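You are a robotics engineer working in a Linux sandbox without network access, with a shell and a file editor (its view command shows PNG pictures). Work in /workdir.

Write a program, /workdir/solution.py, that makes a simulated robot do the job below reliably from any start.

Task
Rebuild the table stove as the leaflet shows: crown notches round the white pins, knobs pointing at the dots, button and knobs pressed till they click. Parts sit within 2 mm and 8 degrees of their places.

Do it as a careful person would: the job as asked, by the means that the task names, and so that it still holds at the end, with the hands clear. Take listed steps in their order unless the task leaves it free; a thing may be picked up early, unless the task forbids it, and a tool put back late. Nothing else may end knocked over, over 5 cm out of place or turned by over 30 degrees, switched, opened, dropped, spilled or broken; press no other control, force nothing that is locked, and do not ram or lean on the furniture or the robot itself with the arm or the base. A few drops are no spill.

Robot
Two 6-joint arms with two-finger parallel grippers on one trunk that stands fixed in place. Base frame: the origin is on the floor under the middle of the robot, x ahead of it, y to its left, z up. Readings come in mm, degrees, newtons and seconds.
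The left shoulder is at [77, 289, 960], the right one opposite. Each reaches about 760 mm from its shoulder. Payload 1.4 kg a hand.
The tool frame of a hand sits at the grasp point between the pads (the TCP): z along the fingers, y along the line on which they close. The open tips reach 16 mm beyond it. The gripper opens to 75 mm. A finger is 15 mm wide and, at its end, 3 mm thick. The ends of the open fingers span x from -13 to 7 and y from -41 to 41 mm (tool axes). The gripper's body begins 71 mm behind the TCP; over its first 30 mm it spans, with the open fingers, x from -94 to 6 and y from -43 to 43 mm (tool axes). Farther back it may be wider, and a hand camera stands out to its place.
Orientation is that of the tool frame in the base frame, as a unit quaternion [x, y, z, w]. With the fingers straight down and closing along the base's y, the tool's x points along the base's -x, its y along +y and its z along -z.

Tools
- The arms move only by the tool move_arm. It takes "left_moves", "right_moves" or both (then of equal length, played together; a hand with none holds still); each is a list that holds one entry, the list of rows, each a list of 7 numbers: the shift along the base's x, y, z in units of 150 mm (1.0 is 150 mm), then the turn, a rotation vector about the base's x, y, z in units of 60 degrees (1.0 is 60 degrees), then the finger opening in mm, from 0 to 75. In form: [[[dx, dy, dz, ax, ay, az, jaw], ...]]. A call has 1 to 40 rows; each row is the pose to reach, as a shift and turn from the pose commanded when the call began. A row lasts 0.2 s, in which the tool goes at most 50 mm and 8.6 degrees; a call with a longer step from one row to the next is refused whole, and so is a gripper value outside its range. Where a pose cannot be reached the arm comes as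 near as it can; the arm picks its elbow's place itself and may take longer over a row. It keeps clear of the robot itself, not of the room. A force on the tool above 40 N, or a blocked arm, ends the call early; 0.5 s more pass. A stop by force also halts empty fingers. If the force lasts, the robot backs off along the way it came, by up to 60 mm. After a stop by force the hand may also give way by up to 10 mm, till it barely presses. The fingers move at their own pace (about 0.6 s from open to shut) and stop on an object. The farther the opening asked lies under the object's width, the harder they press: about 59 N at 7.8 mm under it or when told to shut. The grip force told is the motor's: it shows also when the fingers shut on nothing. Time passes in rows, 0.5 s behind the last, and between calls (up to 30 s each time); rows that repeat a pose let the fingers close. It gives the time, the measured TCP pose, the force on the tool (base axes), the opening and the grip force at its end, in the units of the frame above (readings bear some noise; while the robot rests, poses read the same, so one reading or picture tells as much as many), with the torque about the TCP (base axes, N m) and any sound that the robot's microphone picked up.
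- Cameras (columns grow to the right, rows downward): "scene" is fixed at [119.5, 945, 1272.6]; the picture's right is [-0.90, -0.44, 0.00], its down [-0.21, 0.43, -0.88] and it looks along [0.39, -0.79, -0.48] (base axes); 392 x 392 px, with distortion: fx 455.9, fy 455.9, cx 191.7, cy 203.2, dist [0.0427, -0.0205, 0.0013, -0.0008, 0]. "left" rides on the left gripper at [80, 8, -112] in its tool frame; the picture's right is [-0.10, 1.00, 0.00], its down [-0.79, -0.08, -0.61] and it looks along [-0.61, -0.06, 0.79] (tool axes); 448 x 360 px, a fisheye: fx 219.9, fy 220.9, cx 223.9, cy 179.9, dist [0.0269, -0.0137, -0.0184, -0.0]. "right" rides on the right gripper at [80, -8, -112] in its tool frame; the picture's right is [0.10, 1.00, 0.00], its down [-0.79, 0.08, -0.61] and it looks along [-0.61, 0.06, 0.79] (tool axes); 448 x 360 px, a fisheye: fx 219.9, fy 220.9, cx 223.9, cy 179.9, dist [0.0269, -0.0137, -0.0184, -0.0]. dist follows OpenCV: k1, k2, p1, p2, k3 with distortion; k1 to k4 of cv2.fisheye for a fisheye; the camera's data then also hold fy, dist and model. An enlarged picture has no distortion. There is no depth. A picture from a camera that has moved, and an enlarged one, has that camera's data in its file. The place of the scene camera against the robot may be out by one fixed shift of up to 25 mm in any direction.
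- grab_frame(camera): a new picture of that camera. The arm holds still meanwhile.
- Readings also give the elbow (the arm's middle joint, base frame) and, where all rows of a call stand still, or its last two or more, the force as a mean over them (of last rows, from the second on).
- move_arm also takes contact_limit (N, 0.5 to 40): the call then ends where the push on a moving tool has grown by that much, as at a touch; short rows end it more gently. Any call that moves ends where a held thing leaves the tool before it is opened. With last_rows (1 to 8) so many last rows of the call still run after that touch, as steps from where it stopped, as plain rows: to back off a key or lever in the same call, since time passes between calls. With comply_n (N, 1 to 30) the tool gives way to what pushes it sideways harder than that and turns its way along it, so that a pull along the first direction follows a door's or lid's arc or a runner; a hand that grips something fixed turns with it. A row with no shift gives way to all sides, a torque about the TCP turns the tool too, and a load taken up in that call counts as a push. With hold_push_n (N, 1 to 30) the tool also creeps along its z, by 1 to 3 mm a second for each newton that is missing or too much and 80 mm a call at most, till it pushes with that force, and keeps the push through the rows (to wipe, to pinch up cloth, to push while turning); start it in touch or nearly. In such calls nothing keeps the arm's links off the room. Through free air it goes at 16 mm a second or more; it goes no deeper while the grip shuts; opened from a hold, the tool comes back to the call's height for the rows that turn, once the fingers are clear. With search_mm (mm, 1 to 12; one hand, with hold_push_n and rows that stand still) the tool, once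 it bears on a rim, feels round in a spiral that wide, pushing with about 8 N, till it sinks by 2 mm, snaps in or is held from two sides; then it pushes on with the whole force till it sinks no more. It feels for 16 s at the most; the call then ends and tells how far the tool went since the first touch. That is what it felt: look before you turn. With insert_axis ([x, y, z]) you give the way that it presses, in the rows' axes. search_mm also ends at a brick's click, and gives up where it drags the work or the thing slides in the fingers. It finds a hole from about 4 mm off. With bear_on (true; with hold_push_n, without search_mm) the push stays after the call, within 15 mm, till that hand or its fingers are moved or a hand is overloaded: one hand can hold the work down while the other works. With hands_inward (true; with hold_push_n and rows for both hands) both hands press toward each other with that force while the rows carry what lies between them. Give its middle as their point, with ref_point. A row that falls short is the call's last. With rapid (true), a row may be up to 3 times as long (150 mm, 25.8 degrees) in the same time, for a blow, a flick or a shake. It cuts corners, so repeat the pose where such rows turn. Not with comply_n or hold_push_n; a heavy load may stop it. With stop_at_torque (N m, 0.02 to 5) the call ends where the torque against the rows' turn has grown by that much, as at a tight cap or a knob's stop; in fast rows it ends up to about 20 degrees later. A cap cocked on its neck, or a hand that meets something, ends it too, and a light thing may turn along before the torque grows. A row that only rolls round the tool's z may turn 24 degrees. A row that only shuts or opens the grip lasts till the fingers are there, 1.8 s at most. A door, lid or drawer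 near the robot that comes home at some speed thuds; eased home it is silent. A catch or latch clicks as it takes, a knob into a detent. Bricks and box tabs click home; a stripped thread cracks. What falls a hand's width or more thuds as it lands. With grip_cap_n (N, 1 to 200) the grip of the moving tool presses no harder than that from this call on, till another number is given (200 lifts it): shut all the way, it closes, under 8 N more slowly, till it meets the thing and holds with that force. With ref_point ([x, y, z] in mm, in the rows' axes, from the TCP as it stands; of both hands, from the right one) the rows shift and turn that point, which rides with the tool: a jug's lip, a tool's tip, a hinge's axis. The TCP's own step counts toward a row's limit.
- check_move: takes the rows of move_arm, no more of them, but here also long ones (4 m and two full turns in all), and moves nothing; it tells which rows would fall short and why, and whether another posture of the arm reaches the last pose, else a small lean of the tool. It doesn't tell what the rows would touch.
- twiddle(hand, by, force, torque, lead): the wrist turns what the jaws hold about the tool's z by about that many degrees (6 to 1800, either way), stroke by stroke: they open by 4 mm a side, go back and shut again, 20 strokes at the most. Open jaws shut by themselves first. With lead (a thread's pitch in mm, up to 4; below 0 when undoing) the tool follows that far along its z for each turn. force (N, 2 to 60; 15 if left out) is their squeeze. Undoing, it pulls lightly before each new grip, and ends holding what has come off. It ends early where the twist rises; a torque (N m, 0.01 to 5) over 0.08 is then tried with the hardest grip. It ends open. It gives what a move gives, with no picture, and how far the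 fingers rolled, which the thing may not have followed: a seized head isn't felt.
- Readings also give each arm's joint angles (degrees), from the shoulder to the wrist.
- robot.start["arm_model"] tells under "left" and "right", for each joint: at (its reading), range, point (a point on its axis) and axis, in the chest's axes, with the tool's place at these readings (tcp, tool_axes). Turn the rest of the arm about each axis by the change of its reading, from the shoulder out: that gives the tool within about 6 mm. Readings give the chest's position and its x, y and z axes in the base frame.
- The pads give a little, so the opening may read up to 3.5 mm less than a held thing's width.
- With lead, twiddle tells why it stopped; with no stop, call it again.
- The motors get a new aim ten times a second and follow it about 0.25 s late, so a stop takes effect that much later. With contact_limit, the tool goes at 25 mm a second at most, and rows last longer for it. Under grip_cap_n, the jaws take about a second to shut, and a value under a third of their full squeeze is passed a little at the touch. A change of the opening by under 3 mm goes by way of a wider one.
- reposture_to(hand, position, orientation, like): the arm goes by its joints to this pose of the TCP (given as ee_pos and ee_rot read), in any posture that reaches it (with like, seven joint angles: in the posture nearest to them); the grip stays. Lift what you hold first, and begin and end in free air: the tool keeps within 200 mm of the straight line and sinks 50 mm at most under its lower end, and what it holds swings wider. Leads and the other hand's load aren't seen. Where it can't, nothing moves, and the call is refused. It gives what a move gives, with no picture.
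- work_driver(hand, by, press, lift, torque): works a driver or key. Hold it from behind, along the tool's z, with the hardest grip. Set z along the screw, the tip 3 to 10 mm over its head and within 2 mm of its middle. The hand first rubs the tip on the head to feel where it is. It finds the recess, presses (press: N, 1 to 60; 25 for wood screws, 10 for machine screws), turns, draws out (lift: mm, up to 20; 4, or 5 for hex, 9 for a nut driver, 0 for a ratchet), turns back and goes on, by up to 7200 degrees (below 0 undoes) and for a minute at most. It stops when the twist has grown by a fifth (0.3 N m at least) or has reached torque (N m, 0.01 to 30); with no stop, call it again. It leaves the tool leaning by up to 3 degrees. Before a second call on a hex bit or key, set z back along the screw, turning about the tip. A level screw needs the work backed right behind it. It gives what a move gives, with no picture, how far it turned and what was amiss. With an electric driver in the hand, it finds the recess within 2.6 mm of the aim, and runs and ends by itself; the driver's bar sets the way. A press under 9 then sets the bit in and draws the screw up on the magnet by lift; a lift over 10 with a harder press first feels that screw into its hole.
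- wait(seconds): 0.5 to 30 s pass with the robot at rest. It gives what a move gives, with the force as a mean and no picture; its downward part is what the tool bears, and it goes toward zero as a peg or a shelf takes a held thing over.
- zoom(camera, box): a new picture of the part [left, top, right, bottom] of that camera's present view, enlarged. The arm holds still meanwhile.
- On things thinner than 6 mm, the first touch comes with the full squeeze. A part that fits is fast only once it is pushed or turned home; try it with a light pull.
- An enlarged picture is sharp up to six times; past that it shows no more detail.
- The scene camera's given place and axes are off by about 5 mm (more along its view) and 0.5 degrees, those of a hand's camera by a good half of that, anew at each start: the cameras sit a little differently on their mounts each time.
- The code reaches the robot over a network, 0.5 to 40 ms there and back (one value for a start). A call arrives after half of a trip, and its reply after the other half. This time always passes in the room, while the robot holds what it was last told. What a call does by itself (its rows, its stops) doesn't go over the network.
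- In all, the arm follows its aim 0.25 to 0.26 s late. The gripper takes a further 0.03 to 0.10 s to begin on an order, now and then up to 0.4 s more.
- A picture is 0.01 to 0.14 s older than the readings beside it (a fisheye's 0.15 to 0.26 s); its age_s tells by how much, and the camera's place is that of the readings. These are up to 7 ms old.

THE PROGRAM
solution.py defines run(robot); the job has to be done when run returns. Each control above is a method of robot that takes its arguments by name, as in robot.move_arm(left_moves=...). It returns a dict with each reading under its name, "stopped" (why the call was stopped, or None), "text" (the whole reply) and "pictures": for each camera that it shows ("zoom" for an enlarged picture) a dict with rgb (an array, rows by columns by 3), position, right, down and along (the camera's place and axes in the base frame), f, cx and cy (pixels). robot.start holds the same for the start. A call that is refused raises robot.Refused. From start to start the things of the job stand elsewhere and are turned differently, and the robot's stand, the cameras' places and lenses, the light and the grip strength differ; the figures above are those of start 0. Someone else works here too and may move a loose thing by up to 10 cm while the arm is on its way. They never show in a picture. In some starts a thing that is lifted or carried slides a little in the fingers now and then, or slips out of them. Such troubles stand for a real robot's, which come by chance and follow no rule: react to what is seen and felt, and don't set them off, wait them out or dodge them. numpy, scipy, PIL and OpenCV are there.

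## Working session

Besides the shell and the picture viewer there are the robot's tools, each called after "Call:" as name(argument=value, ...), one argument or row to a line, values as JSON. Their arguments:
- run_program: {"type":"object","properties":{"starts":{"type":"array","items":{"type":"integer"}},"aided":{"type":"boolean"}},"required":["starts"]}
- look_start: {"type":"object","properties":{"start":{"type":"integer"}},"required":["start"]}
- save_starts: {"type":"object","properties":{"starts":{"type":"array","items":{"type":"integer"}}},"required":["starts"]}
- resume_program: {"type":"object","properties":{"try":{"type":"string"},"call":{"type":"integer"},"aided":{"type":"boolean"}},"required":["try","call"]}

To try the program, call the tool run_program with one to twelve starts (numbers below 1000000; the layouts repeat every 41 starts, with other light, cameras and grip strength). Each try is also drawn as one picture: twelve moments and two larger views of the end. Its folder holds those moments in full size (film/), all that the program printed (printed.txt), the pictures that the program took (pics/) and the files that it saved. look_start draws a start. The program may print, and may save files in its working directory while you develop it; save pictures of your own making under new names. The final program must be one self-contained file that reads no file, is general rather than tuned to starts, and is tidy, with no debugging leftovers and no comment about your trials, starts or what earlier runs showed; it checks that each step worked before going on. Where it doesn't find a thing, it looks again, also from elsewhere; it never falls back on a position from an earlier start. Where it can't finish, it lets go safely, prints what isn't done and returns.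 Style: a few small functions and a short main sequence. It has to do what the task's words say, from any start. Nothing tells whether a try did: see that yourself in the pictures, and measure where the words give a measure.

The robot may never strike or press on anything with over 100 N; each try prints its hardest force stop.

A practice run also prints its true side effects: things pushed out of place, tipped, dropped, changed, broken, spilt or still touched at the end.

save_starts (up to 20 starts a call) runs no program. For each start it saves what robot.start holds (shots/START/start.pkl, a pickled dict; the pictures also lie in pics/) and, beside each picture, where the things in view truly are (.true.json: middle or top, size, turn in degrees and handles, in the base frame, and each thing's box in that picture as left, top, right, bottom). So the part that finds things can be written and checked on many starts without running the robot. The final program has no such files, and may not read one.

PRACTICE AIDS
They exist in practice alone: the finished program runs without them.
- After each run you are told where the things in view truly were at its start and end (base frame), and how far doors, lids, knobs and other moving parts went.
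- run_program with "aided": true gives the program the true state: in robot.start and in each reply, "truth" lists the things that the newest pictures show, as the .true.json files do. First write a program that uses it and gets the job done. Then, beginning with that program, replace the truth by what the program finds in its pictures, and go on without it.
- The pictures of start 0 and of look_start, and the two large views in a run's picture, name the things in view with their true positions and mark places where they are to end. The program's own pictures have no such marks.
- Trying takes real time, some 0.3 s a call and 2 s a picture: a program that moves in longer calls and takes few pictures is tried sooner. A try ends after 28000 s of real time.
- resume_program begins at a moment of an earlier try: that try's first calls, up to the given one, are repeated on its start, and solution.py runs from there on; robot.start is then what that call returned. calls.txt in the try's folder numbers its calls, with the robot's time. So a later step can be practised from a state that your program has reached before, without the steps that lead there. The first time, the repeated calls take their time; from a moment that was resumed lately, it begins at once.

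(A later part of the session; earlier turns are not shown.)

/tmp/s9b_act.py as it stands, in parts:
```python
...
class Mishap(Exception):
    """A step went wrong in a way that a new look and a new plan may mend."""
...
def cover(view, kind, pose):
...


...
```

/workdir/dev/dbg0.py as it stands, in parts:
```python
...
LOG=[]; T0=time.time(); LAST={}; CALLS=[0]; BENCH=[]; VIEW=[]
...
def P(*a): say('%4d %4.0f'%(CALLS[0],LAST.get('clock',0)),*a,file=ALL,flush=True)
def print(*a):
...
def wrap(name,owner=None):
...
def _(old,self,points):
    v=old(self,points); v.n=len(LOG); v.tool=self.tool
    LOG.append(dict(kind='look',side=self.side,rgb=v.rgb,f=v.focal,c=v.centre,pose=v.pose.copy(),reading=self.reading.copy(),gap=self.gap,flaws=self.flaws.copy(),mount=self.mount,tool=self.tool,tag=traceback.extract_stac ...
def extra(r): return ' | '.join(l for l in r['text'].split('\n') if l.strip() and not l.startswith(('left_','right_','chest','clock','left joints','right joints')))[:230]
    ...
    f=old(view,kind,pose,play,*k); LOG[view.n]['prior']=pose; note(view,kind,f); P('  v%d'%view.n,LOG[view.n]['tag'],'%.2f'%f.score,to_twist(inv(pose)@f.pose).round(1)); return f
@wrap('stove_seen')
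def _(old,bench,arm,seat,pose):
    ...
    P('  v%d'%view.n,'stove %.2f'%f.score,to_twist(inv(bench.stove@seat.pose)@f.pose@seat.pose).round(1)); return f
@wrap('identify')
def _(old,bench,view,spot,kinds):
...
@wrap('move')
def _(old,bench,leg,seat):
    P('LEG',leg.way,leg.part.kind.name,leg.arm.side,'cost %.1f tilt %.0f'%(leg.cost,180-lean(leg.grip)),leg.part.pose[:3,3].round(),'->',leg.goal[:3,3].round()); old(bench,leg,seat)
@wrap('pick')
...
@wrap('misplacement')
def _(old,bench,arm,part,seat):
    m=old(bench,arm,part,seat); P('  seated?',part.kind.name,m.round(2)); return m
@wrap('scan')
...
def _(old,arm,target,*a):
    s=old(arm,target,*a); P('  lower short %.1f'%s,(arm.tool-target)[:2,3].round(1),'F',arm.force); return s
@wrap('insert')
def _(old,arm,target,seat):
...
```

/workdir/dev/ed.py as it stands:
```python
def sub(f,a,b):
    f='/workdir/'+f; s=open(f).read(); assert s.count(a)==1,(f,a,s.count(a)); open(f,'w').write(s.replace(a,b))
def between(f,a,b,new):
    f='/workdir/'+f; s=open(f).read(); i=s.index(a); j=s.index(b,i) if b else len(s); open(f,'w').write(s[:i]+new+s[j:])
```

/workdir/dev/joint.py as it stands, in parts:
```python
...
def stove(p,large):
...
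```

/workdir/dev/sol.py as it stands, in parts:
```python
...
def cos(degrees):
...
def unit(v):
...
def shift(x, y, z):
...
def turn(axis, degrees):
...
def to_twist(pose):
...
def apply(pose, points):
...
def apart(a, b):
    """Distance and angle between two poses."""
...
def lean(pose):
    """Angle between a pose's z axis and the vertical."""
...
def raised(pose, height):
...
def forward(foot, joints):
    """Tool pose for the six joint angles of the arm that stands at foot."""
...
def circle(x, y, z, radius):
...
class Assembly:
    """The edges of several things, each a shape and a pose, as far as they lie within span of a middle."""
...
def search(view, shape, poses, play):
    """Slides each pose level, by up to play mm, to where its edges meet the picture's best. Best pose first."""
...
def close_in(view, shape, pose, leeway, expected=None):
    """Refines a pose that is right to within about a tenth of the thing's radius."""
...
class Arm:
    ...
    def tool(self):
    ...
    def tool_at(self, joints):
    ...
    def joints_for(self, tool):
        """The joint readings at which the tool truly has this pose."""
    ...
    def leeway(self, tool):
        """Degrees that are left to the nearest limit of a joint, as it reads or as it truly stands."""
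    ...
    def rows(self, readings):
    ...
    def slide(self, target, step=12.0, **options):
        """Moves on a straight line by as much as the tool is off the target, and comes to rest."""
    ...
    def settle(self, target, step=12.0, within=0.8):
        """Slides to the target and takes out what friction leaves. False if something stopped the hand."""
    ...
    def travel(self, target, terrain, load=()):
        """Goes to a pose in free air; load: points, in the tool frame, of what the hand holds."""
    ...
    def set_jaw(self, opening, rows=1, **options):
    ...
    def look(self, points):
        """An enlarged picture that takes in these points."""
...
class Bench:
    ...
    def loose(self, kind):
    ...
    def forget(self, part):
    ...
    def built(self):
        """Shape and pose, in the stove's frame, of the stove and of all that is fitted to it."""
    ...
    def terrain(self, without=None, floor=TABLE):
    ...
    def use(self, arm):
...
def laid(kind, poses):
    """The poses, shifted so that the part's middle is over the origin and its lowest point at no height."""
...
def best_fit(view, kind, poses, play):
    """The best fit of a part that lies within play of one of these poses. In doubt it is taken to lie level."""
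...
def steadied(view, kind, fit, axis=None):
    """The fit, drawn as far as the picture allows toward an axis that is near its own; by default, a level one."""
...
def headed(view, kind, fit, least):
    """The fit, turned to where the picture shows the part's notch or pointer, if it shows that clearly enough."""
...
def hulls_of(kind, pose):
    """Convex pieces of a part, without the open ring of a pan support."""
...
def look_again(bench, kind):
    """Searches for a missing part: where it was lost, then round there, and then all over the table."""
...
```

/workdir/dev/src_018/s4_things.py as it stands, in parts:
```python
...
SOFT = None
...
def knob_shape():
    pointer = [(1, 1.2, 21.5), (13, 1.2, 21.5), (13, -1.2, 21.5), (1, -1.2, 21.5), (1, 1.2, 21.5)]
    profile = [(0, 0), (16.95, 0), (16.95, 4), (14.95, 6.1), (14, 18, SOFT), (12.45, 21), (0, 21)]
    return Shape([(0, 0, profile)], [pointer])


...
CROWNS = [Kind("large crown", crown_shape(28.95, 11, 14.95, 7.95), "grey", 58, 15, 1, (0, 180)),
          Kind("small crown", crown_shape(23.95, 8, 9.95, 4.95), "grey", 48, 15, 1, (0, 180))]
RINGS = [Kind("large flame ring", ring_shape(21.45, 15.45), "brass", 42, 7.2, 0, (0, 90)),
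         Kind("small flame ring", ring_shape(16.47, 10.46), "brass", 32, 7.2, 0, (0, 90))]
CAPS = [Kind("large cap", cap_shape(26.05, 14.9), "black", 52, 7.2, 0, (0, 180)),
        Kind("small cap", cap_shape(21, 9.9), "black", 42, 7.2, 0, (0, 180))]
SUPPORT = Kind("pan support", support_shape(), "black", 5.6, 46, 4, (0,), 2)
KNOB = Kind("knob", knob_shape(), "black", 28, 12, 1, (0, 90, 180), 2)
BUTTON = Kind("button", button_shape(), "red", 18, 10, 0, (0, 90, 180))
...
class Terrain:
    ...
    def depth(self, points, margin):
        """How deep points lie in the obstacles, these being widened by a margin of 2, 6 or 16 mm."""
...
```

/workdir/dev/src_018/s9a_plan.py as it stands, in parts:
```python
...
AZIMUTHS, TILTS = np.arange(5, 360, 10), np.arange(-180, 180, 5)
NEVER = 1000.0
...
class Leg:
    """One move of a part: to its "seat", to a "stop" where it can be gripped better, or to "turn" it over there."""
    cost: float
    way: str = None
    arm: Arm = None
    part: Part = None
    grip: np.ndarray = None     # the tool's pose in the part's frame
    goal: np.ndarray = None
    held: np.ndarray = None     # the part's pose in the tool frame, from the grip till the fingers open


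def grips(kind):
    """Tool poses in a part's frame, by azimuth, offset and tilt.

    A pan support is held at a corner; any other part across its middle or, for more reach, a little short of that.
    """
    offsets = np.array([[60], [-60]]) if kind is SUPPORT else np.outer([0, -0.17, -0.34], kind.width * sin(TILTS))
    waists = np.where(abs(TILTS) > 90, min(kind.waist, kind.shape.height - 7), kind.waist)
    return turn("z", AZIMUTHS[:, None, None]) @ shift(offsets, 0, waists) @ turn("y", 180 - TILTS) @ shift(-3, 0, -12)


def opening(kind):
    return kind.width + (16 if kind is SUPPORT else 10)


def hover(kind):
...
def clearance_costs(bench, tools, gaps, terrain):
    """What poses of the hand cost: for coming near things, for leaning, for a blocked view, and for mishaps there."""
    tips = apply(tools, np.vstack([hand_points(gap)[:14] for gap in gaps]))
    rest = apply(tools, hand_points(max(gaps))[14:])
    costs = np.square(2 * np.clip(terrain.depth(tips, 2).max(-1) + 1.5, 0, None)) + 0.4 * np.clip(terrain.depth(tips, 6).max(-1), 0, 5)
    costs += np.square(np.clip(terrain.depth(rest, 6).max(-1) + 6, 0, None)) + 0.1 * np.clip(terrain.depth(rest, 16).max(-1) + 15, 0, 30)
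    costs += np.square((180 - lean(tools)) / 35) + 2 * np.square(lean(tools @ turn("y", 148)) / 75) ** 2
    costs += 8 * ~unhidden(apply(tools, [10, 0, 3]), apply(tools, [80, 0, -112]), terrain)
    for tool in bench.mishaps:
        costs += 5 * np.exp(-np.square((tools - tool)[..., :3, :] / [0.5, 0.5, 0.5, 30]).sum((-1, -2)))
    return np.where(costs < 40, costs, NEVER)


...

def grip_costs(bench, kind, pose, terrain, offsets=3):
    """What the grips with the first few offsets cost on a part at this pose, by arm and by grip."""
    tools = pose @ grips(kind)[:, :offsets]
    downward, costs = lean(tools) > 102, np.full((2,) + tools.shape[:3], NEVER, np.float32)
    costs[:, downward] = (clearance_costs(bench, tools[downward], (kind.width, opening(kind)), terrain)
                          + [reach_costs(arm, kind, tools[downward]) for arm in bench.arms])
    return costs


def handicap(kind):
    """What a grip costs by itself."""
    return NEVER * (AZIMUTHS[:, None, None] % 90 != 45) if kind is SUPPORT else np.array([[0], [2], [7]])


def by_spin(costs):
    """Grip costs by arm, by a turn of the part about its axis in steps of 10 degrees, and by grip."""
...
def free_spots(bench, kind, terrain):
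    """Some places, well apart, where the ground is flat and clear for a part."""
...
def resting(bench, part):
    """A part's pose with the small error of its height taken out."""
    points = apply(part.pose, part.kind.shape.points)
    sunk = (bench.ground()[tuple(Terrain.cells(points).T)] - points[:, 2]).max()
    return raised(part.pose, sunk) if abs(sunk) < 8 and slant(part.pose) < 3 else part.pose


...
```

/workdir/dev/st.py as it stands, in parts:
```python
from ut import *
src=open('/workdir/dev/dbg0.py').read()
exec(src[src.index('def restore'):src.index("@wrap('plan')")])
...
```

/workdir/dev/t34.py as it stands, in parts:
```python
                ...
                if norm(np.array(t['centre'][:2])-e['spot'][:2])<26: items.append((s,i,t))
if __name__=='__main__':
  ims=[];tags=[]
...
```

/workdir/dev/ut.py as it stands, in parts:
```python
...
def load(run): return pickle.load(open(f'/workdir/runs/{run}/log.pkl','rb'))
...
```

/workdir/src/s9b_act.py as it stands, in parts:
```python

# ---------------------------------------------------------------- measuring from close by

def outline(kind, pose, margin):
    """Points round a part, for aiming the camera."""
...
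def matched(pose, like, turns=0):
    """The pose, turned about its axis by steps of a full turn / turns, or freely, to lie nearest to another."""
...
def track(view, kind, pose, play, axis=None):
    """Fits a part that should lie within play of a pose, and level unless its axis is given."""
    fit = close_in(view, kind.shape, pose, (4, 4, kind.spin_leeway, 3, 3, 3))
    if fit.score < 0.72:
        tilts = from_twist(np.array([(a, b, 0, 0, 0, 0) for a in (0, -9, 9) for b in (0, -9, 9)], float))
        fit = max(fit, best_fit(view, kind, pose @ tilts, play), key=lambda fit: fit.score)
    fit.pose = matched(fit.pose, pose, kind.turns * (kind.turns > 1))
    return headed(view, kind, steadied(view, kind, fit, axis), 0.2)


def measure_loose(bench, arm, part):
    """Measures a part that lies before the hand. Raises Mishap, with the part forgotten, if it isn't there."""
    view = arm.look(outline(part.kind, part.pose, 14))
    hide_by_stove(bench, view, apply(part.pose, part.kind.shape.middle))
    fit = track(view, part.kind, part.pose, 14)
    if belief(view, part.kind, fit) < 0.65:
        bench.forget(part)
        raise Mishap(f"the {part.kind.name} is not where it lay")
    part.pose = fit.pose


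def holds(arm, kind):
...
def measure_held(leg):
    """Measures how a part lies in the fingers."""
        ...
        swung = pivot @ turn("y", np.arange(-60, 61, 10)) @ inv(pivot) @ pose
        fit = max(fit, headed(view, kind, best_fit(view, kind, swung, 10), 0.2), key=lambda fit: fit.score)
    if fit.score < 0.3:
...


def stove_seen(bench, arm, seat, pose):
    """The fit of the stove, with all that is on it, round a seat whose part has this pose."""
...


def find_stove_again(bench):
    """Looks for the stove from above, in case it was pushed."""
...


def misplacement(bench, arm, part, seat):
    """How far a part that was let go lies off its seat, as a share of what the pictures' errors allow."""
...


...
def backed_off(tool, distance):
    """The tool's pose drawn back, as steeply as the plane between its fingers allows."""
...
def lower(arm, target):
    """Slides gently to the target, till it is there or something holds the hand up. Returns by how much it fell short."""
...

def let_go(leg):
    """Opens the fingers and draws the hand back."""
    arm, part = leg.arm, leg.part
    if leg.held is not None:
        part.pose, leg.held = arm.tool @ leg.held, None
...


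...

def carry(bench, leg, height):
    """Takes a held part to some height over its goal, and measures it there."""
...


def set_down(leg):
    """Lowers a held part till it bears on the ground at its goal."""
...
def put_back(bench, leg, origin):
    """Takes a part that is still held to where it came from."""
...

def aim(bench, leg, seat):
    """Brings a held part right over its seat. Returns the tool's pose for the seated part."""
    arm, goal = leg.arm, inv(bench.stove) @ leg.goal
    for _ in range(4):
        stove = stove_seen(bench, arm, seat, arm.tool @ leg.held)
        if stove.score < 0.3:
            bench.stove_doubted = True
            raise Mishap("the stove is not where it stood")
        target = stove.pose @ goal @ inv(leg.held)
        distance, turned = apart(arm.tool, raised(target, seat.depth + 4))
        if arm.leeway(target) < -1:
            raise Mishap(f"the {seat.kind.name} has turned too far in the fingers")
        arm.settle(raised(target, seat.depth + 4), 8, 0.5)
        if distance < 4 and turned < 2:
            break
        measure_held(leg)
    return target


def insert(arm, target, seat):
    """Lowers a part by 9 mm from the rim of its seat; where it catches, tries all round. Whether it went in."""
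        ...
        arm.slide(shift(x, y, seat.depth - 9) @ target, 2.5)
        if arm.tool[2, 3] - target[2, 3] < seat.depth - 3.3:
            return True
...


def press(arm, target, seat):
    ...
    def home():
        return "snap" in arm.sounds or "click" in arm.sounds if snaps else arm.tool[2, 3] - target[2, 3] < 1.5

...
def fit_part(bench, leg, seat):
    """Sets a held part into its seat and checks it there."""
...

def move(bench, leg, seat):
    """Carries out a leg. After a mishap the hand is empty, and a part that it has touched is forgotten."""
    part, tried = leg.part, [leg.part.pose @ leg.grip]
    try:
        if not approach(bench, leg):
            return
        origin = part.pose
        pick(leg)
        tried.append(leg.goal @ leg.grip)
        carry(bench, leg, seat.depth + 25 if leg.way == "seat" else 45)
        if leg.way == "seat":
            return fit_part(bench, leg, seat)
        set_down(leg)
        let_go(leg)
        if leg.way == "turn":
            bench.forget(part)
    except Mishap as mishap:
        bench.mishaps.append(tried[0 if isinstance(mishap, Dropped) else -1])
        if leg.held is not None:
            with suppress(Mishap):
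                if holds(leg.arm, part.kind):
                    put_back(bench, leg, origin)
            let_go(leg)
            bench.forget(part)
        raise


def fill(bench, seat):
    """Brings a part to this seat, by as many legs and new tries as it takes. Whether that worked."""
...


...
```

View /workdir/v/m.png

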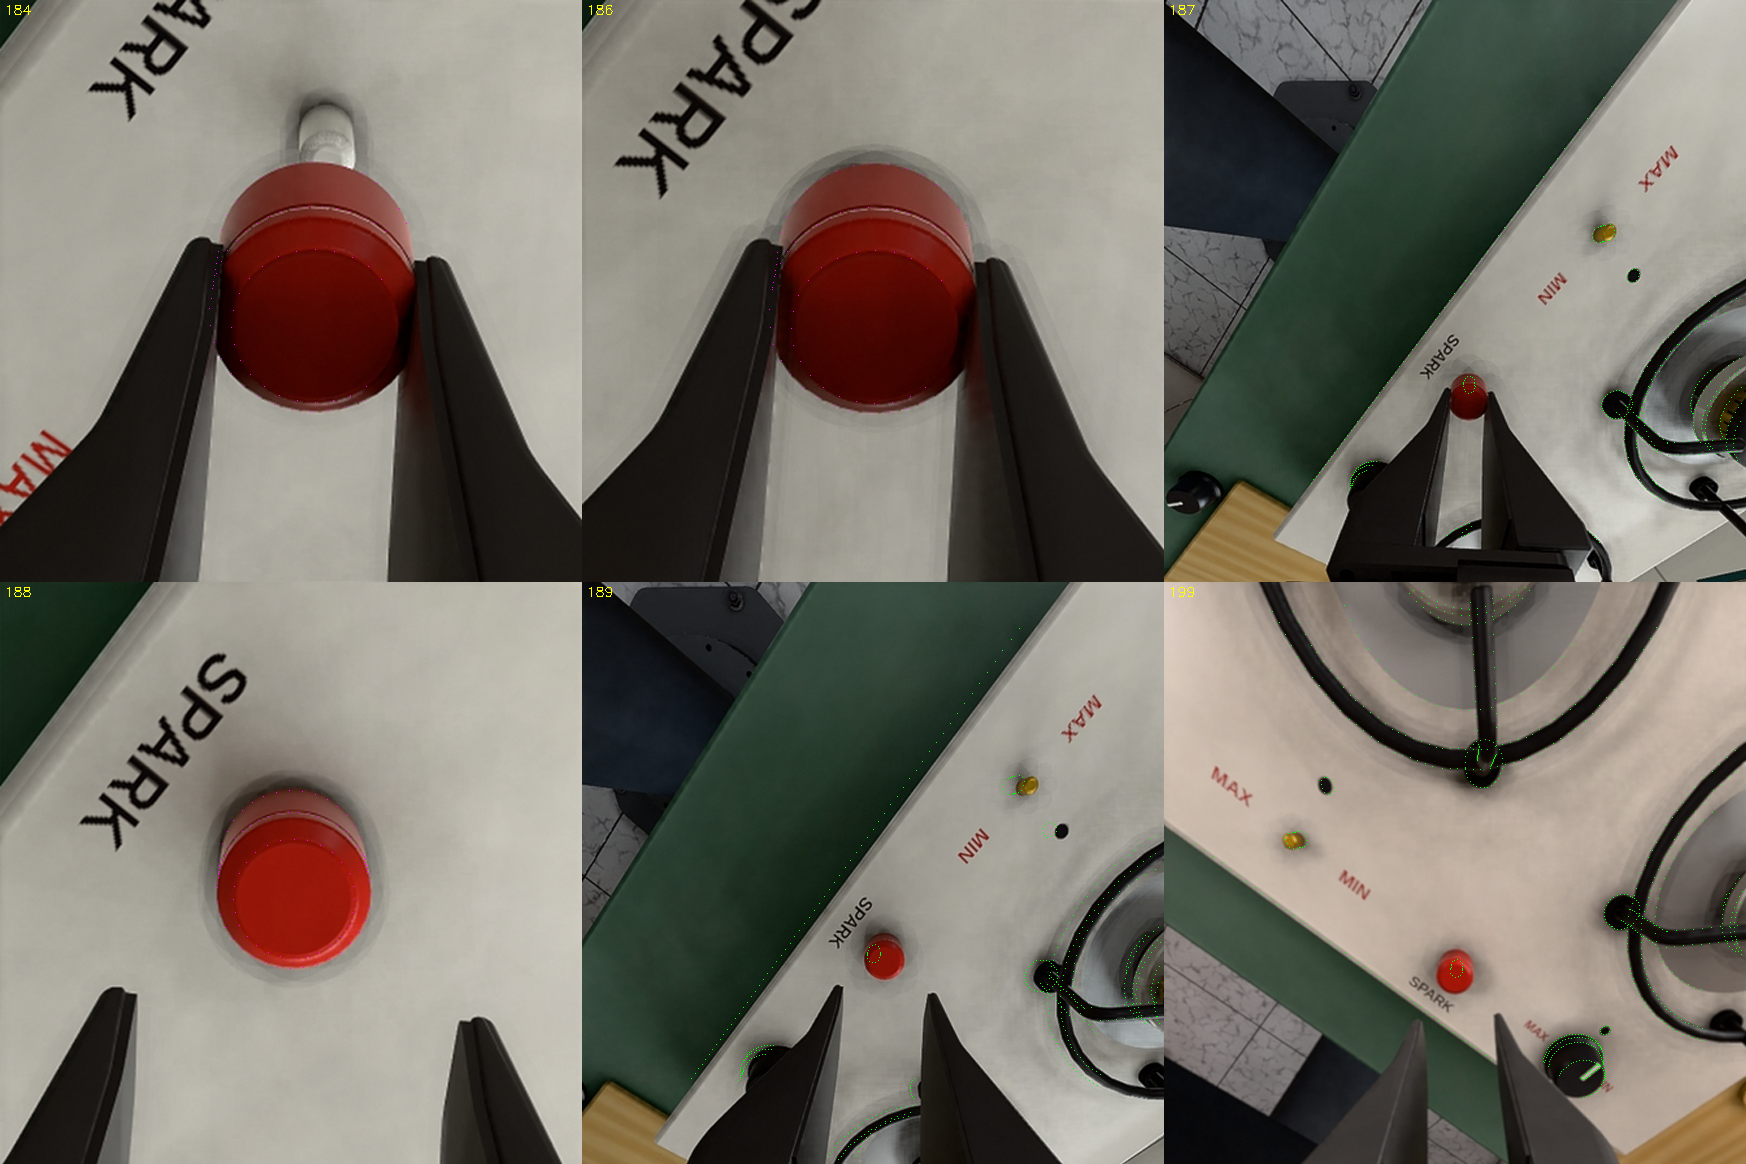

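```bash
cd /workdir/dev; python - <<'EOF'
from ed import *
f='src/s4_things.py'
sub(f,"profile = [(0, 0), (16.95, 0), (16.95, 4), (14.95, 6.1), (14, 18, SOFT), (12.45, 21), (0, 21)]",
"profile = [(0, 10), (3.3, 10, SOFT), (3.3, 1.1, SOFT), (4.4, 0), (16.95, 0), (16.95, 4), (14.95, 6.1), (14, 18, SOFT),\n               (12.45, 21), (0, 21)]")
f='src/s9a_plan.py'
between(f,"def grips","def opening",'''def grips(kind):
    """Tool poses in a part's frame, by azimuth, variant and tilt.

    A pan support is held at its near or its far corner. Any other part is held across its middle or, for more reach,
    with the very fingertips and a little more tilt.
    """
    variants = [(60, 0), (-60, 0)] if kind is SUPPORT else [(0, 0), (-5, 0), (-5, 2), (-5, 3.5)]
    offsets, extra = np.array(variants, float).T[..., None] * (1 if kind is SUPPORT else np.sign(TILTS))
    waists = np.where(abs(TILTS) > 90, min(kind.waist, kind.shape.height - 7), kind.waist) + abs(extra)
    return turn("z", AZIMUTHS[:, None, None]) @ shift(offsets, 0, waists) @ turn("y", 180 - TILTS - extra) @ shift(-3, 0, -12)


''')
sub(f,"0.4 * np.clip(terrain.depth(tips, 6).max(-1), 0, 5)","0.4 * np.clip(terrain.depth(tips, 6).max(-1), 0, 30)")
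sub(f,'''def grip_costs(bench, kind, pose, terrain, offsets=3):
    """What the grips with the first few offsets cost on a part at this pose, by arm and by grip."""
    tools = pose @ grips(kind)[:, :offsets]''','''def grip_costs(bench, kind, pose, terrain, variants=4):
    """What the grips of the first few variants cost on a part at this pose, by arm and by grip."""
    tools = pose @ grips(kind)[:, :variants]''')
sub(f,"np.array([[0], [2], [7]])","np.array([[0], [3], [4], [6]])")
sub(f,"if abs(sunk) < 8 and","if -8 < sunk < 17 and")
sub(f,'''    held: np.ndarray = None ''','''    stove: np.ndarray = None    # the stove's pose as this arm has last seen it
    held: np.ndarray = None ''')
f='src/s9b_act.py'
sub(f,'''    fit.pose = matched(fit.pose, pose, kind.turns * (kind.turns > 1))
    return headed(view, kind, steadied(view, kind, fit, axis), 0.2)
''','''    fit.pose = matched(fit.pose, pose, kind.turns * (kind.turns > 1))
    fit = steadied(view, kind, fit, axis)
    from_above = unit(apply(inv(fit.pose), view.eye) - kind.shape.middle)[2] > cos(55)
    return headed(view, kind, fit, 0.2) if from_above else fit
''')
sub(f,'''    """Measures a part that lies before the hand. Raises Mishap, with the part forgotten, if it isn't there."""''','''    """Measures a part that lies before the hand."""''')
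sub(f,'''        bench.forget(part)
        raise Mishap(f"the {part.kind.name} is not where''','''        raise Mishap(f"the {part.kind.name} is not where''')
sub(f,"headed(view, kind, best_fit(view, kind, swung, 10), 0.2)","track(view, kind, best_fit(view, kind, swung, 10).pose, 3, pose[:3, 2])")
between(f,"def stove_seen","def find_stove_again",'''def seat_seen(bench, leg, seat, pose):
    """Measures the stove round a seat, the part being at this pose. Returns where the part has to go."""
    view = leg.arm.look(apply(bench.stove @ seat.pose, circle(0, 0, 0, 110)))
    view.cover(hulls_of(seat.kind, pose))
    shape, fits = Assembly(bench.built(), seat.pose[:3, 3], 220), []
    for play in (0, 3, 6, 12) if leg.stove is not None else (3, 0, 6, 12):
        guess = bench.stove if leg.stove is None else leg.stove
        guess = search(view, shape, guess[None], play)[0] if play else guess
        fits.append(close_in(view, shape, guess, (0.7, 0.7, 1, 4, 4, 3), bench.stove))
        if fits[-1].score > 0.6:
            break
    best = max(fits, key=lambda fit: fit.score)
    if best.score < 0.3:
        bench.stove_doubted = True
        raise Mishap("the stove is not where it stood")
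    leg.stove = best.pose
    return best.pose @ inv(bench.stove) @ leg.goal


''')
between(f,"def misplacement","# ------------",'''def misplacement(bench, leg, seat):
    """How far a part that was let go lies off its seat, as shares of what the pictures' errors allow."""
    kind, view = seat.kind, leg.arm.look(outline(seat.kind, leg.part.pose, 12))
    fit = track(view, kind, leg.part.pose, 8)
    goal = seat_seen(bench, leg, seat, fit.pose)
    turned = to_twist(inv(goal) @ matched(fit.pose, goal, kind.turns))
    off, ray = apply(fit.pose, kind.shape.middle) - apply(goal, kind.shape.middle), unit(view.eye - goal[:3, 3])
    return np.array([norm(turned[:2]) / 6, abs(turned[2]) / 5.5, norm(np.cross(off, ray)) / 2.4, abs(off @ ray) / 4.5,
                     0.3 / (fit.score + 0.01)])


''')
between(f,"def let_go","def carry",'''def let_go(leg, distance):
    """Opens the fingers and draws the hand back."""
    arm, part = leg.arm, leg.part
    if leg.held is not None:
        part.pose, leg.held = arm.tool @ leg.held, None
    arm.set_jaw(max(opening(part.kind), arm.gap + 8 * (arm.jaw == 0)), 2)
    arm.slide(backed_off(arm.tool, distance))


def approach(bench, leg):
    """Brings the open fingers just over a part, measuring it on the way. False if it lies otherwise than planned."""
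    arm, part, planned = leg.arm, leg.part, leg.part.pose
    bench.use(arm)
    arm.jaw = opening(part.kind)
    if not arm.travel(backed_off(part.pose @ leg.grip, hover(part.kind)), bench.terrain()):
        raise Mishap(f"the hand didn't get to the {part.kind.name}")
    measure_loose(bench, arm, part)
    distance, turned = apart(part.pose, planned)
    if distance > 9 or turned > 7:
        return False
    if lower(arm, backed_off(part.pose @ leg.grip, 24)) > 4:
        raise Mishap(f"the hand didn't get down to the {part.kind.name}")
    if part.kind is not SUPPORT:
        measure_loose(bench, arm, part)
    lower(arm, backed_off(part.pose @ leg.grip, 21))
    return True


def pick(leg):
    """Grips and lifts the part under the fingers."""
    arm, part, kind = leg.arm, leg.part, leg.part.kind
    if lower(arm, part.pose @ leg.grip) < min(5, 0.75 * (kind.shape.height - kind.waist)):
        arm.set_jaw(0)
    if not holds(arm, kind):
        raise Mishap(f"the fingers missed the {kind.name}")
    leg.held = inv(arm.tool) @ part.pose
    arm.slide(raised(arm.tool, hover(kind)))
    if not holds(arm, kind):
        raise Dropped


''')
between(f,"def aim","def insert",'''def aim(bench, leg, seat):
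    """Brings a held part right over its seat. Returns the tool's pose for the seated part."""
    arm = leg.arm
    for _ in range(4):
        target = seat_seen(bench, leg, seat, arm.tool @ leg.held) @ inv(leg.held)
        distance, turned = apart(arm.tool, raised(target, seat.depth + 4))
        if arm.leeway(target) < -1:
            raise Mishap(f"the {seat.kind.name} has turned too far in the fingers")
        arm.settle(raised(target, seat.depth + 4), 8, 0.5)
        if distance < 4 and turned < 2:
            break
        measure_held(leg)
    return target


''')
sub(f,"< seat.depth - 3.3:","< max(seat.depth - 3.3, 1.8):")
sub(f,"arm.tool[2, 3] - target[2, 3] < 1.5","arm.tool[2, 3] - target[2, 3] < 2.2")
sub(f,'''    let_go(leg)
    if misplacement(bench, arm, part, seat).max() > 1:
        bench.forget(part)
''','''    let_go(leg, hover(part.kind))
    if misplacement(bench, leg, seat).max() > 1:
''')
between(f,"def move","def fill",'''def move(bench, leg, seat):
    """Carries out a leg. After a mishap the hand is empty, and the part has to be looked for anew."""
    part, tried = leg.part, [leg.part.pose @ leg.grip]
    try:
        if not approach(bench, leg):
            return
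        origin = part.pose
        pick(leg)
        tried.append(leg.goal @ leg.grip)
        carry(bench, leg, seat.depth + 25 if leg.way == "seat" else 45)
        if leg.way == "seat":
            return fit_part(bench, leg, seat)
        set_down(leg)
        let_go(leg, hover(part.kind))
        if leg.way == "turn":
            bench.forget(part)
    except Mishap as mishap:
        bench.mishaps.append(tried[0 if isinstance(mishap, Dropped) else -1])
        with suppress(Mishap):
            if holds(leg.arm, part.kind):
                put_back(bench, leg, origin)
        let_go(leg, 25)
        bench.forget(part)
        raise


''')
d='dev/dbg0.py'
between(d,"@wrap('stove_seen')","@wrap('identify')",'''@wrap('close_in')
def _(old,view,shape,*a):
    f=old(view,shape,*a)
    if isinstance(shape,Assembly): view.stoves=getattr(view,'stoves',[])+[f]
    return f
@wrap('seat_seen')
def _(old,bench,leg,seat,pose):
    try: return old(bench,leg,seat,pose)
    finally:
        view=VIEW[0]; f=max(view.stoves,key=lambda f:f.score); LOG[view.n]['fits'].append(('stove',f.pose,f.score))
        LOG[view.n].update(part=(seat.kind.name,pose),built=[(p.kind.name,p.seat.pose) for p in bench.parts if p.seat],large=bench.large_side,seat=seat.pose,stove=bench.stove)
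        P('  v%d'%view.n,'stove %.2f'%f.score,to_twist(inv(bench.stove@seat.pose)@f.pose@seat.pose).round(1))
''')
sub(d,"""def _(old,bench,arm,part,seat):
    m=old(bench,arm,part,seat); P('  seated?',part.kind.name,m.round(2)); return m""","""def _(old,bench,leg,seat):
    m=old(bench,leg,seat); P('  seated?',seat.kind.name,m.round(2)); return m""")
sub(d,"'cost %.1f tilt %.0f'%(leg.cost,180-lean(leg.grip))","'cost %.1f tilt %.0f off %.0f'%(leg.cost,180-lean(leg.grip),norm(apply(leg.grip,[3,0,12])[:2]))")
sub(d,"white=self.white.copy()))","white=self.white.copy(),truth=LAST.get('truth')))")
sub(d,"s=old(arm,target,*a); P('  lower short","s=old(arm,target,*a)\n    if abs(s)>1.2: P('  lower short")
EOF
cat > dbg1.py <<'EOF'


# ---- development: probe the self-collision check, then flip parts on purpose
def probe(bench,n):
    rng=np.random.default_rng(int(abs(bench.home[0])*1000)); out=[]
    for arm in bench.arms:
        bench.use(arm); arm.travel(arm.tool_at(np.array([0,10,90,80,0,0.])),bench.terrain(floor=830)); sg=np.sign(arm.foot[1]); k=0
        while k<n//2:
            T=shift(rng.uniform(160,330),sg*rng.uniform(-330,640),rng.uniform(747,830))@turn('z',rng.uniform(0,360))@turn('y',180-rng.uniform(-50,50))
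            if arm.leeway(T)<3: continue
            k+=1; R=forward(arm.foot,arm.joints_for(T)); F=forward(arm.foot,arm.joints_for(T)*[1,0,0,0,1,1]+[0,20,80,75,0,0])
            try: t=arm.robot.check_move(**arm.rows(np.array([F,R])))['text']
            except Exception as e: t='REFUSED '+str(e)
            out.append((arm.side,R,t))
    pickle.dump(out,open('probe.pkl','wb'))
def flip(bench,part,leaning):
    kind=part.kind; terrain=bench.terrain(without=part); start=grip_costs(bench,kind,resting(bench,part),terrain,1); best=(NEVER,)
    for spot in free_spots(bench,CROWNS[0],terrain)[2:14:2]:
        if spot[2]>760: continue
        for az in range(0,360,45):
            goal=shift(*spot+[0,0,22])@turn('z',az)@laid(kind,turn('y',leaning)); tot=start[:,None]+by_spin(grip_costs(bench,kind,goal,terrain,1))
            k,steps,*g=np.unravel_index(tot.argmin(),tot.shape)
            if tot.min()<best[0]: best=(tot.min(),Leg(tot.min(),'stop',bench.arms[k],part,grips(kind)[tuple(g)],goal@turn('z',10*steps)))
    if best[0]>=NEVER: return P('no flip for',kind.name)
    leg=best[1]; P('FLIP',kind.name,leaning,leg.goal[:3,3].round())
    if not approach(bench,leg) and not approach(bench,leg): return
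    pick(leg); carry(bench,leg,40); leg.arm.settle(leg.goal@inv(leg.held)); let_go(leg,40); bench.forget(part); look_again(bench,kind)
@wrap('survey')
def _(old,bench):
    old(bench); probe(bench,300)
    for part,leaning in zip([p for k in (CROWNS[1],CAPS[0],CAPS[1],KNOB,BUTTON,RINGS[0]) for p in bench.loose(k)],(125,120,120,135,120,135,90)):
        try: flip(bench,part,leaning)
        except Mishap as m: P('flip failed',m)
EOF
./build.sh dev/dbg0.py dev/dbg1.py; python t17.py 0 19 14 15 8
```

```text
0 crow:R40/10>L19/1 crow:R40/6 ring:R14/4>L19/1 ring:R5/7>L30/3 cap:R14/6>L19/2 cap:R52/19 supp:L20/1 supp:L35/4 butt:R10/3>L5/0 knob:L10/0 knob:R5/4>R19/1 12s
19 crow:R35/12>L35/4 crow:R40/6 ring:R5/8>L35/4 ring:R40/3 cap:R10/10>L35/6 cap:R52/17 supp:L30/3 supp:L40/5 knob:L30/3 butt:R5/3>L10/0 knob:R0/3>L5/0 14s
14 crow:R25/5>L0/0 crow:R54/16>L5/0 ring:R5/3>L5/0 ring:L19/0 cap:L24/4 cap:R10/5>L10/0 supp:L5/0 supp:L10/0 knob:L5/0 butt:R30/3 knob:L10/0 9s
15 crow:L20/1 crow:R5/0 ring:R35/3 ring:R50/3 cap:R30/7>L5/1 cap:R15/1 supp:L5/0 supp:L5/0 knob:L0/0 butt:R0/0 knob:R5/0 4s
8 crow:R15/1 crow:R5/3>L0/0 ring:L5/0 ring:R5/3>L5/0 cap:R30/1 cap:R5/4>L0/1 supp:L10/0 supp:L10/0 knob:R0/0 butt:R10/0 knob:R30/4>L5/0 8s
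```

Call:
run_program(
  starts=[2,10,12,16],
  aided=true,
)

```text
start 2: the program ran to its end; ended at 296 s after 407 calls; force stops 0; side effects: none; picture: runs/019_start2/film.png
truly, at the start (base frame, mm): table stove middle [502.0, 239.0, 784.0], turned -90.0 degrees; large burner crown middle [596.0, -16.0, 761.0], turned -3.0 degrees; large flame ring middle [707.0, -170.0, 745.0], turned -131.0 degrees; large stove cap middle [527.0, -261.0, 746.0], turned 41.0 degrees; stove pan support middle [591.0, 598.0, 771.0], turned 25.0 degrees; small burner crown middle [562.0, -115.0, 761.0], turned 73.0 degrees; small flame ring middle [485.0, -187.0, 753.0], turned -28.0 degrees; small stove cap middle [288.0, 27.0, 746.0], turned 89.0 degrees; stove pan support middle [303.0, 534.0, 770.0], turned -71.0 degrees; stove knob middle [304.0, -42.0, 755.0], turned 56.0 degrees; stove knob middle [327.0, -95.0, 758.0], turned -73.0 degrees; spark button middle [309.0, -263.0, 748.0], turned 173.0 degrees; burner board middle [460.0, -95.0, 747.0], turned -90.0 degrees
truly, at the end (base frame, mm): table stove middle [502.0, 239.0, 784.0], turned -90.0 degrees; large burner crown middle [596.0, -16.0, 761.0], turned -3.0 degrees; large flame ring middle [716.0, -84.0, 745.0], turned -127.0 degrees; large stove cap middle [527.0, -261.0, 746.0], turned 41.0 degrees; stove pan support middle [591.0, 598.0, 771.0], turned 25.0 degrees; small burner crown middle [562.0, -115.0, 761.0], turned 73.0 degrees; small flame ring middle [485.0, -187.0, 753.0], turned -28.0 degrees; small stove cap middle [288.0, 27.0, 746.0], turned 89.0 degrees; stove pan support middle [303.0, 534.0, 770.0], turned -71.0 degrees; stove knob middle [304.0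, -42.0, 755.0], turned 56.0 degrees; stove knob middle [327.0, -95.0, 758.0], turned -73.0 degrees; spark button middle [309.0, -263.0, 748.0], turned 173.0 degrees; burner board middle [460.0, -95.0, 747.0], turned -90.0 degrees; stove leaflet middle [752.0, 196.0, 873.0], turned -89.0 degrees; support board middle [446.0, 530.0, 744.0], turned -90.0 degrees
407 Traceback (most recent call last):
  File "solution.py", line 1754, in _
    old(robot)
    ~~~^^^^^^^
  File "solution.py", line 1637, in run
    survey(bench)
    ~~~~~~^^^^^^^
  File "solution.py", line 1659, in <lambda>
    new=lambda *a,**k:f(old,*a,**k)
                      ~^^^^^^^^^^^^
  File "solution.py", line 1789, in _
    try: flip(bench,part,leaning)
         ~~~~^^^^^^^^^^^^^^^^^^^^
  File "solution.py", line 1783, in flip
    if not approach(bench,leg) and not approach(bench,leg): return
           ~~~~~~~~^^^^^^^^^^^
  File "solution.py", line 1477, in approach
    if lower(arm, backed_off(part.pose @ leg.grip, 24)) > 4:
       ^^^^^^^^^^^^^^^^^^^^^^^^^^^^^^^^^^^^^^^^^^^^^^^^^^^^
TypeError: '>' not supported between instances of 'NoneType' and 'int'

407 END calls 407 pics 43 real 546 cpu 89

start 10: the program ran to its end; ended at 318 s after 418 calls; force stops 0; side effects: none; picture: runs/019_start10/film.png
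truly, at the start (base frame, mm): table stove middle [463.0, 177.0, 784.0], turned -87.0 degrees; large flame ring middle [656.0, -283.0, 745.0], turned -172.0 degrees; large stove cap middle [367.0, -167.0, 754.0], turned -147.0 degrees; stove pan support middle [548.0, 551.0, 771.0], turned 98.0 degrees; small burner crown middle [585.0, -241.0, 761.0], turned 16.0 degrees; small flame ring middle [295.0, -69.0, 745.0], turned -130.0 degrees; small stove cap middle [347.0, -289.0, 746.0], turned -13.0 degrees; stove pan support middle [342.0, 471.0, 775.0], turned -94.0 degrees; stove knob middle [411.0, -73.0, 758.0], turned -170.0 degrees; stove knob middle [282.0, -185.0, 750.0], turned 165.0 degrees; spark button middle [426.0, -232.0, 756.0], turned 101.0 degrees; burner board middle [460.0, -145.0, 747.0], turned -90.0 degrees; support board middle [460.0, 480.0, 744.0], turned -90.0 degrees
truly, at the end (base frame, mm): table stove middle [463.0, 177.0, 784.0], turned -87.0 degrees; large burner crown middle [617.0, -96.0, 753.0], turned -67.0 degrees; large flame ring middle [656.0, -283.0, 745.0], turned -172.0 degrees; large stove cap middle [367.0, -167.0, 754.0], turned -147.0 degrees; stove pan support middle [548.0, 551.0, 771.0], turned 98.0 degrees; small burner crown middle [585.0, -241.0, 761.0], turned 16.0 degrees; small flame ring middle [295.0, -69.0, 745.0], turned -130.0 degrees; small stove cap middle [347.0, -289.0, 746.0], turned -13.0 degrees; stove pan support middle [342.0, 471.0, 775.0], turned -94.0 degrees; stove knob middle [411.0, -73.0, 758.0], turned -170.0 degrees; stove knob middle [282.0, -185.0, 750.0], turned 165.0 degrees; spark button middle [426.0, -232.0, 756.0], turned 101.0 degrees; burner board middle [460.0, -145.0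, 747.0], turned -90.0 degrees; support board middle [460.0, 480.0, 744.0], turned -90.0 degrees
418 
  File "solution.py", line 1659, in <lambda>
    new=lambda *a,**k:f(old,*a,**k)
                      ~^^^^^^^^^^^^
  File "solution.py", line 1789, in _
    try: flip(bench,part,leaning)
         ~~~~^^^^^^^^^^^^^^^^^^^^
  File "solution.py", line 1784, in flip
    pick(leg); carry(bench,leg,40); leg.arm.settle(leg.goal@inv(leg.held)); let_go(leg,40); bench.forget(part); look_again(bench,kind)
    ~~~~^^^^^
  File "solution.py", line 1659, in <lambda>
    new=lambda *a,**k:f(old,*a,**k)
                      ~^^^^^^^^^^^^
  File "solution.py", line 1711, in _
    try: old(leg)
         ~~~^^^^^
  File "solution.py", line 1488, in pick
    if lower(arm, part.pose @ leg.grip) < min(5, 0.75 * (kind.shape.height - kind.waist)):
       ^^^^^^^^^^^^^^^^^^^^^^^^^^^^^^^^^^^^^^^^^^^^^^^^^^^^^^^^^^^^^^^^^^^^^^^^^^^^^^^^^^
TypeError: '>' not supported between instances of 'float' and 'NoneType'

418 END calls 418 pics 46 real 564 cpu 86

start 12: the program ran to its end; ended at 305 s after 412 calls; force stops 0; side effects: none; picture: runs/019_start12/film.png
truly, at the start (base frame, mm): table stove middle [431.0, 132.0, 784.0], turned -93.0 degrees; large burner crown middle [510.0, -123.0, 761.0], turned 60.0 degrees; large flame ring middle [614.0, -190.0, 745.0], turned 66.0 degrees; large stove cap middle [250.0, -191.0, 747.0], turned 13.0 degrees; stove pan support middle [603.0, 468.0, 771.0], turned 150.0 degrees; small burner crown middle [494.0, -348.0, 753.0], turned 164.0 degrees; small flame ring middle [628.0, -355.0, 745.0], turned 117.0 degrees; small stove cap middle [249.0, -5.0, 746.0], turned -79.0 degrees; stove pan support middle [395.0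, 494.0, 775.0], turned 107.0 degrees; stove knob middle [275.0, -88.0, 758.0], turned -74.0 degrees; stove knob middle [337.0, -218.0, 758.0], turned -58.0 degrees; spark button middle [279.0, -291.0, 756.0], turned -155.0 degrees; burner board middle [410.0, -195.0, 747.0], turned -90.0 degrees
truly, at the end (base frame, mm): table stove middle [431.0, 132.0, 784.0], turned -93.0 degrees; large burner crown middle [510.0, -123.0, 761.0], turned 60.0 degrees; large flame ring middle [614.0, -190.0, 745.0], turned 66.0 degrees; large stove cap middle [250.0, -191.0, 747.0], turned 13.0 degrees; stove pan support middle [603.0, 468.0, 771.0], turned 150.0 degrees; small burner crown middle [494.0, -348.0, 753.0], turned 164.0 degrees; small flame ring middle [628.0, -355.0, 745.0], turned 117.0 degrees; small stove cap middle [249.0, -5.0, 746.0], turned -79.0 degrees; stove pan support middle [395.0, 494.0, 775.0], turned 107.0 degrees; stove knob middle [275.0, -88.0, 758.0], turned -74.0 degrees; stove knob middle [337.0, -218.0, 758.0], turned -58.0 degrees; spark button middle [279.0, -291.0, 756.0], turned -155.0 degrees; burner board middle [410.0, -195.0, 747.0], turned -90.0 degrees; stove leaflet middle [693.0, 87.0, 873.0], turned -93.0 degrees; support board middle [430.0, 445.0, 744.0], turned -89.0 degrees
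412 Traceback (most recent call last):
  File "solution.py", line 1754, in _
    old(robot)
    ~~~^^^^^^^
  File "solution.py", line 1637, in run
    survey(bench)
    ~~~~~~^^^^^^^
  File "solution.py", line 1659, in <lambda>
    new=lambda *a,**k:f(old,*a,**k)
                      ~^^^^^^^^^^^^
  File "solution.py", line 1789, in _
    try: flip(bench,part,leaning)
         ~~~~^^^^^^^^^^^^^^^^^^^^
  File "solution.py", line 1783, in flip
    if not approach(bench,leg) and not approach(bench,leg): return
           ~~~~~~~~^^^^^^^^^^^
  File "solution.py", line 1477, in approach
    if lower(arm, backed_off(part.pose @ leg.grip, 24)) > 4:
       ^^^^^^^^^^^^^^^^^^^^^^^^^^^^^^^^^^^^^^^^^^^^^^^^^^^^
TypeError: '>' not supported between instances of 'NoneType' and 'int'

412 END calls 412 pics 47 real 557 cpu 89

start 16: the program ran to its end; ended at 284 s after 409 calls; force stops 0; side effects: none; picture: runs/019_start16/film.png
truly, at the start (base frame, mm): table stove middle [486.0, 122.0, 784.0], turned -87.0 degrees; large burner crown middle [588.0, -119.0, 761.0], turned 81.0 degrees; large flame ring middle [431.0, -332.0, 745.0], turned -40.0 degrees; large stove cap middle [295.0, -16.0, 746.0], turned -36.0 degrees; stove pan support middle [582.0, 476.0, 771.0], turned 44.0 degrees; small burner crown middle [550.0, -382.0, 753.0], turned 128.0 degrees; small flame ring middle [506.0, -148.0, 753.0], turned 147.0 degrees; small stove cap middle [286.0, -227.0, 746.0], turned -39.0 degrees; stove pan support middle [374.0, 489.0, 771.0], turned -4.0 degrees; stove knob middle [318.0, -128.0, 758.0], turned -27.0 degrees; stove knob middle [392.0, -161.0, 758.0], turned 80.0 degrees; spark button middle [338.0, -350.0, 748.0], turned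 -113.0 degrees; support board middle [454.0, 414.0, 744.0], turned -89.0 degrees; burner board middle [460.0, -195.0, 747.0], turned -90.0 degrees
truly, at the end (base frame, mm): table stove middle [486.0, 122.0, 784.0], turned -87.0 degrees; large burner crown middle [588.0, -119.0, 761.0], turned 81.0 degrees; large flame ring middle [431.0, -332.0, 745.0], turned -40.0 degrees; large stove cap middle [295.0, -16.0, 746.0], turned -36.0 degrees; stove pan support middle [582.0, 476.0, 771.0], turned 44.0 degrees; small burner crown middle [550.0, -382.0, 753.0], turned 128.0 degrees; small flame ring middle [506.0, -148.0, 753.0], turned 147.0 degrees; small stove cap middle [286.0, -227.0, 746.0], turned -39.0 degrees; stove pan support middle [374.0, 489.0, 771.0], turned -4.0 degrees; stove knob middle [318.0, -128.0, 758.0], turned -27.0 degrees; stove knob middle [392.0, -161.0, 758.0], turned 80.0 degrees; spark button middle [338.0, -350.0, 748.0], turned -113.0 degrees; burner board middle [460.0, -195.0, 747.0], turned -90.0 degrees; support board middle [454.0, 414.0, 744.0], turned -89.0 degrees
409 Traceback (most recent call last):
  File "solution.py", line 1754, in _
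    old(robot)
    ~~~^^^^^^^
  File "solution.py", line 1637, in run
    survey(bench)
    ~~~~~~^^^^^^^
  File "solution.py", line 1659, in <lambda>
    new=lambda *a,**k:f(old,*a,**k)
                      ~^^^^^^^^^^^^
  File "solution.py", line 1789, in _
    try: flip(bench,part,leaning)
         ~~~~^^^^^^^^^^^^^^^^^^^^
  File "solution.py", line 1783, in flip
    if not approach(bench,leg) and not approach(bench,leg): return
           ~~~~~~~~^^^^^^^^^^^
  File "solution.py", line 1477, in approach
    if lower(arm, backed_off(part.pose @ leg.grip, 24)) > 4:
       ^^^^^^^^^^^^^^^^^^^^^^^^^^^^^^^^^^^^^^^^^^^^^^^^^^^^
TypeError: '>' not supported between instances of 'NoneType' and 'int'

409 END calls 409 pics 45 real 531 cpu 85
```

```bash
cd /workdir/dev; python - <<'EOF'
from ed import *
s=open('dbg0.py').read(); s=s.replace("(arm.tool-target)[:2,3].round(1),'F',arm.force); return s","(arm.tool-target)[:2,3].round(1),'F',arm.force)\n    return s"); open('dbg0.py','w').write(s)
EOF
cat > t35.py <<'EOF'
from ut import *
import re,collections
D=[x for f in glob.glob('../runs/019*/probe.pkl') for x in pickle.load(open(f,'rb'))]
if __name__=='__main__':
    c=collections.Counter(re.sub(r'-?[\d.]+','#',t) for _,_,t in D)
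    for k,v in c.most_common(8): print(v,k[:420].replace('\n',' / '))
EOF
python t35.py
```

```text
791 every row is in reach
102 right hand would fall short: row # (row #: the arm would meet the robot's body; short by # mm and # degrees; no clear posture reaches the last pose from here)
92 left hand would fall short: row # (row #: the arm would meet the robot's body; short by # mm and # degrees; no clear posture reaches the last pose from here)
84 left hand would fall short: row # (row #: the arm would meet the robot's body; short by # mm and # degrees; no clear posture reaches the last pose from here; it does with the tool turned by [#, #, #] degrees about the base axes)
73 right hand would fall short: row # (row #: the arm would meet the robot's body; short by # mm and # degrees; no clear posture reaches the last pose from here; it does with the tool turned by [#, #, #] degrees about the base axes)
9 left hand would fall short: row # (row #: joint # at its end (# is at the shoulder); short by # mm and # degrees; another posture of the arm reaches the last pose)
8 right hand would fall short: row # (row #: joint # at its end (# is at the shoulder); short by # mm and # degrees; another posture of the arm reaches the last pose)
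7 left hand would fall short: row #, # (row #: joint # at its end (# is at the shoulder); short by # mm and # degrees; no clear posture reaches the last pose from here)
```

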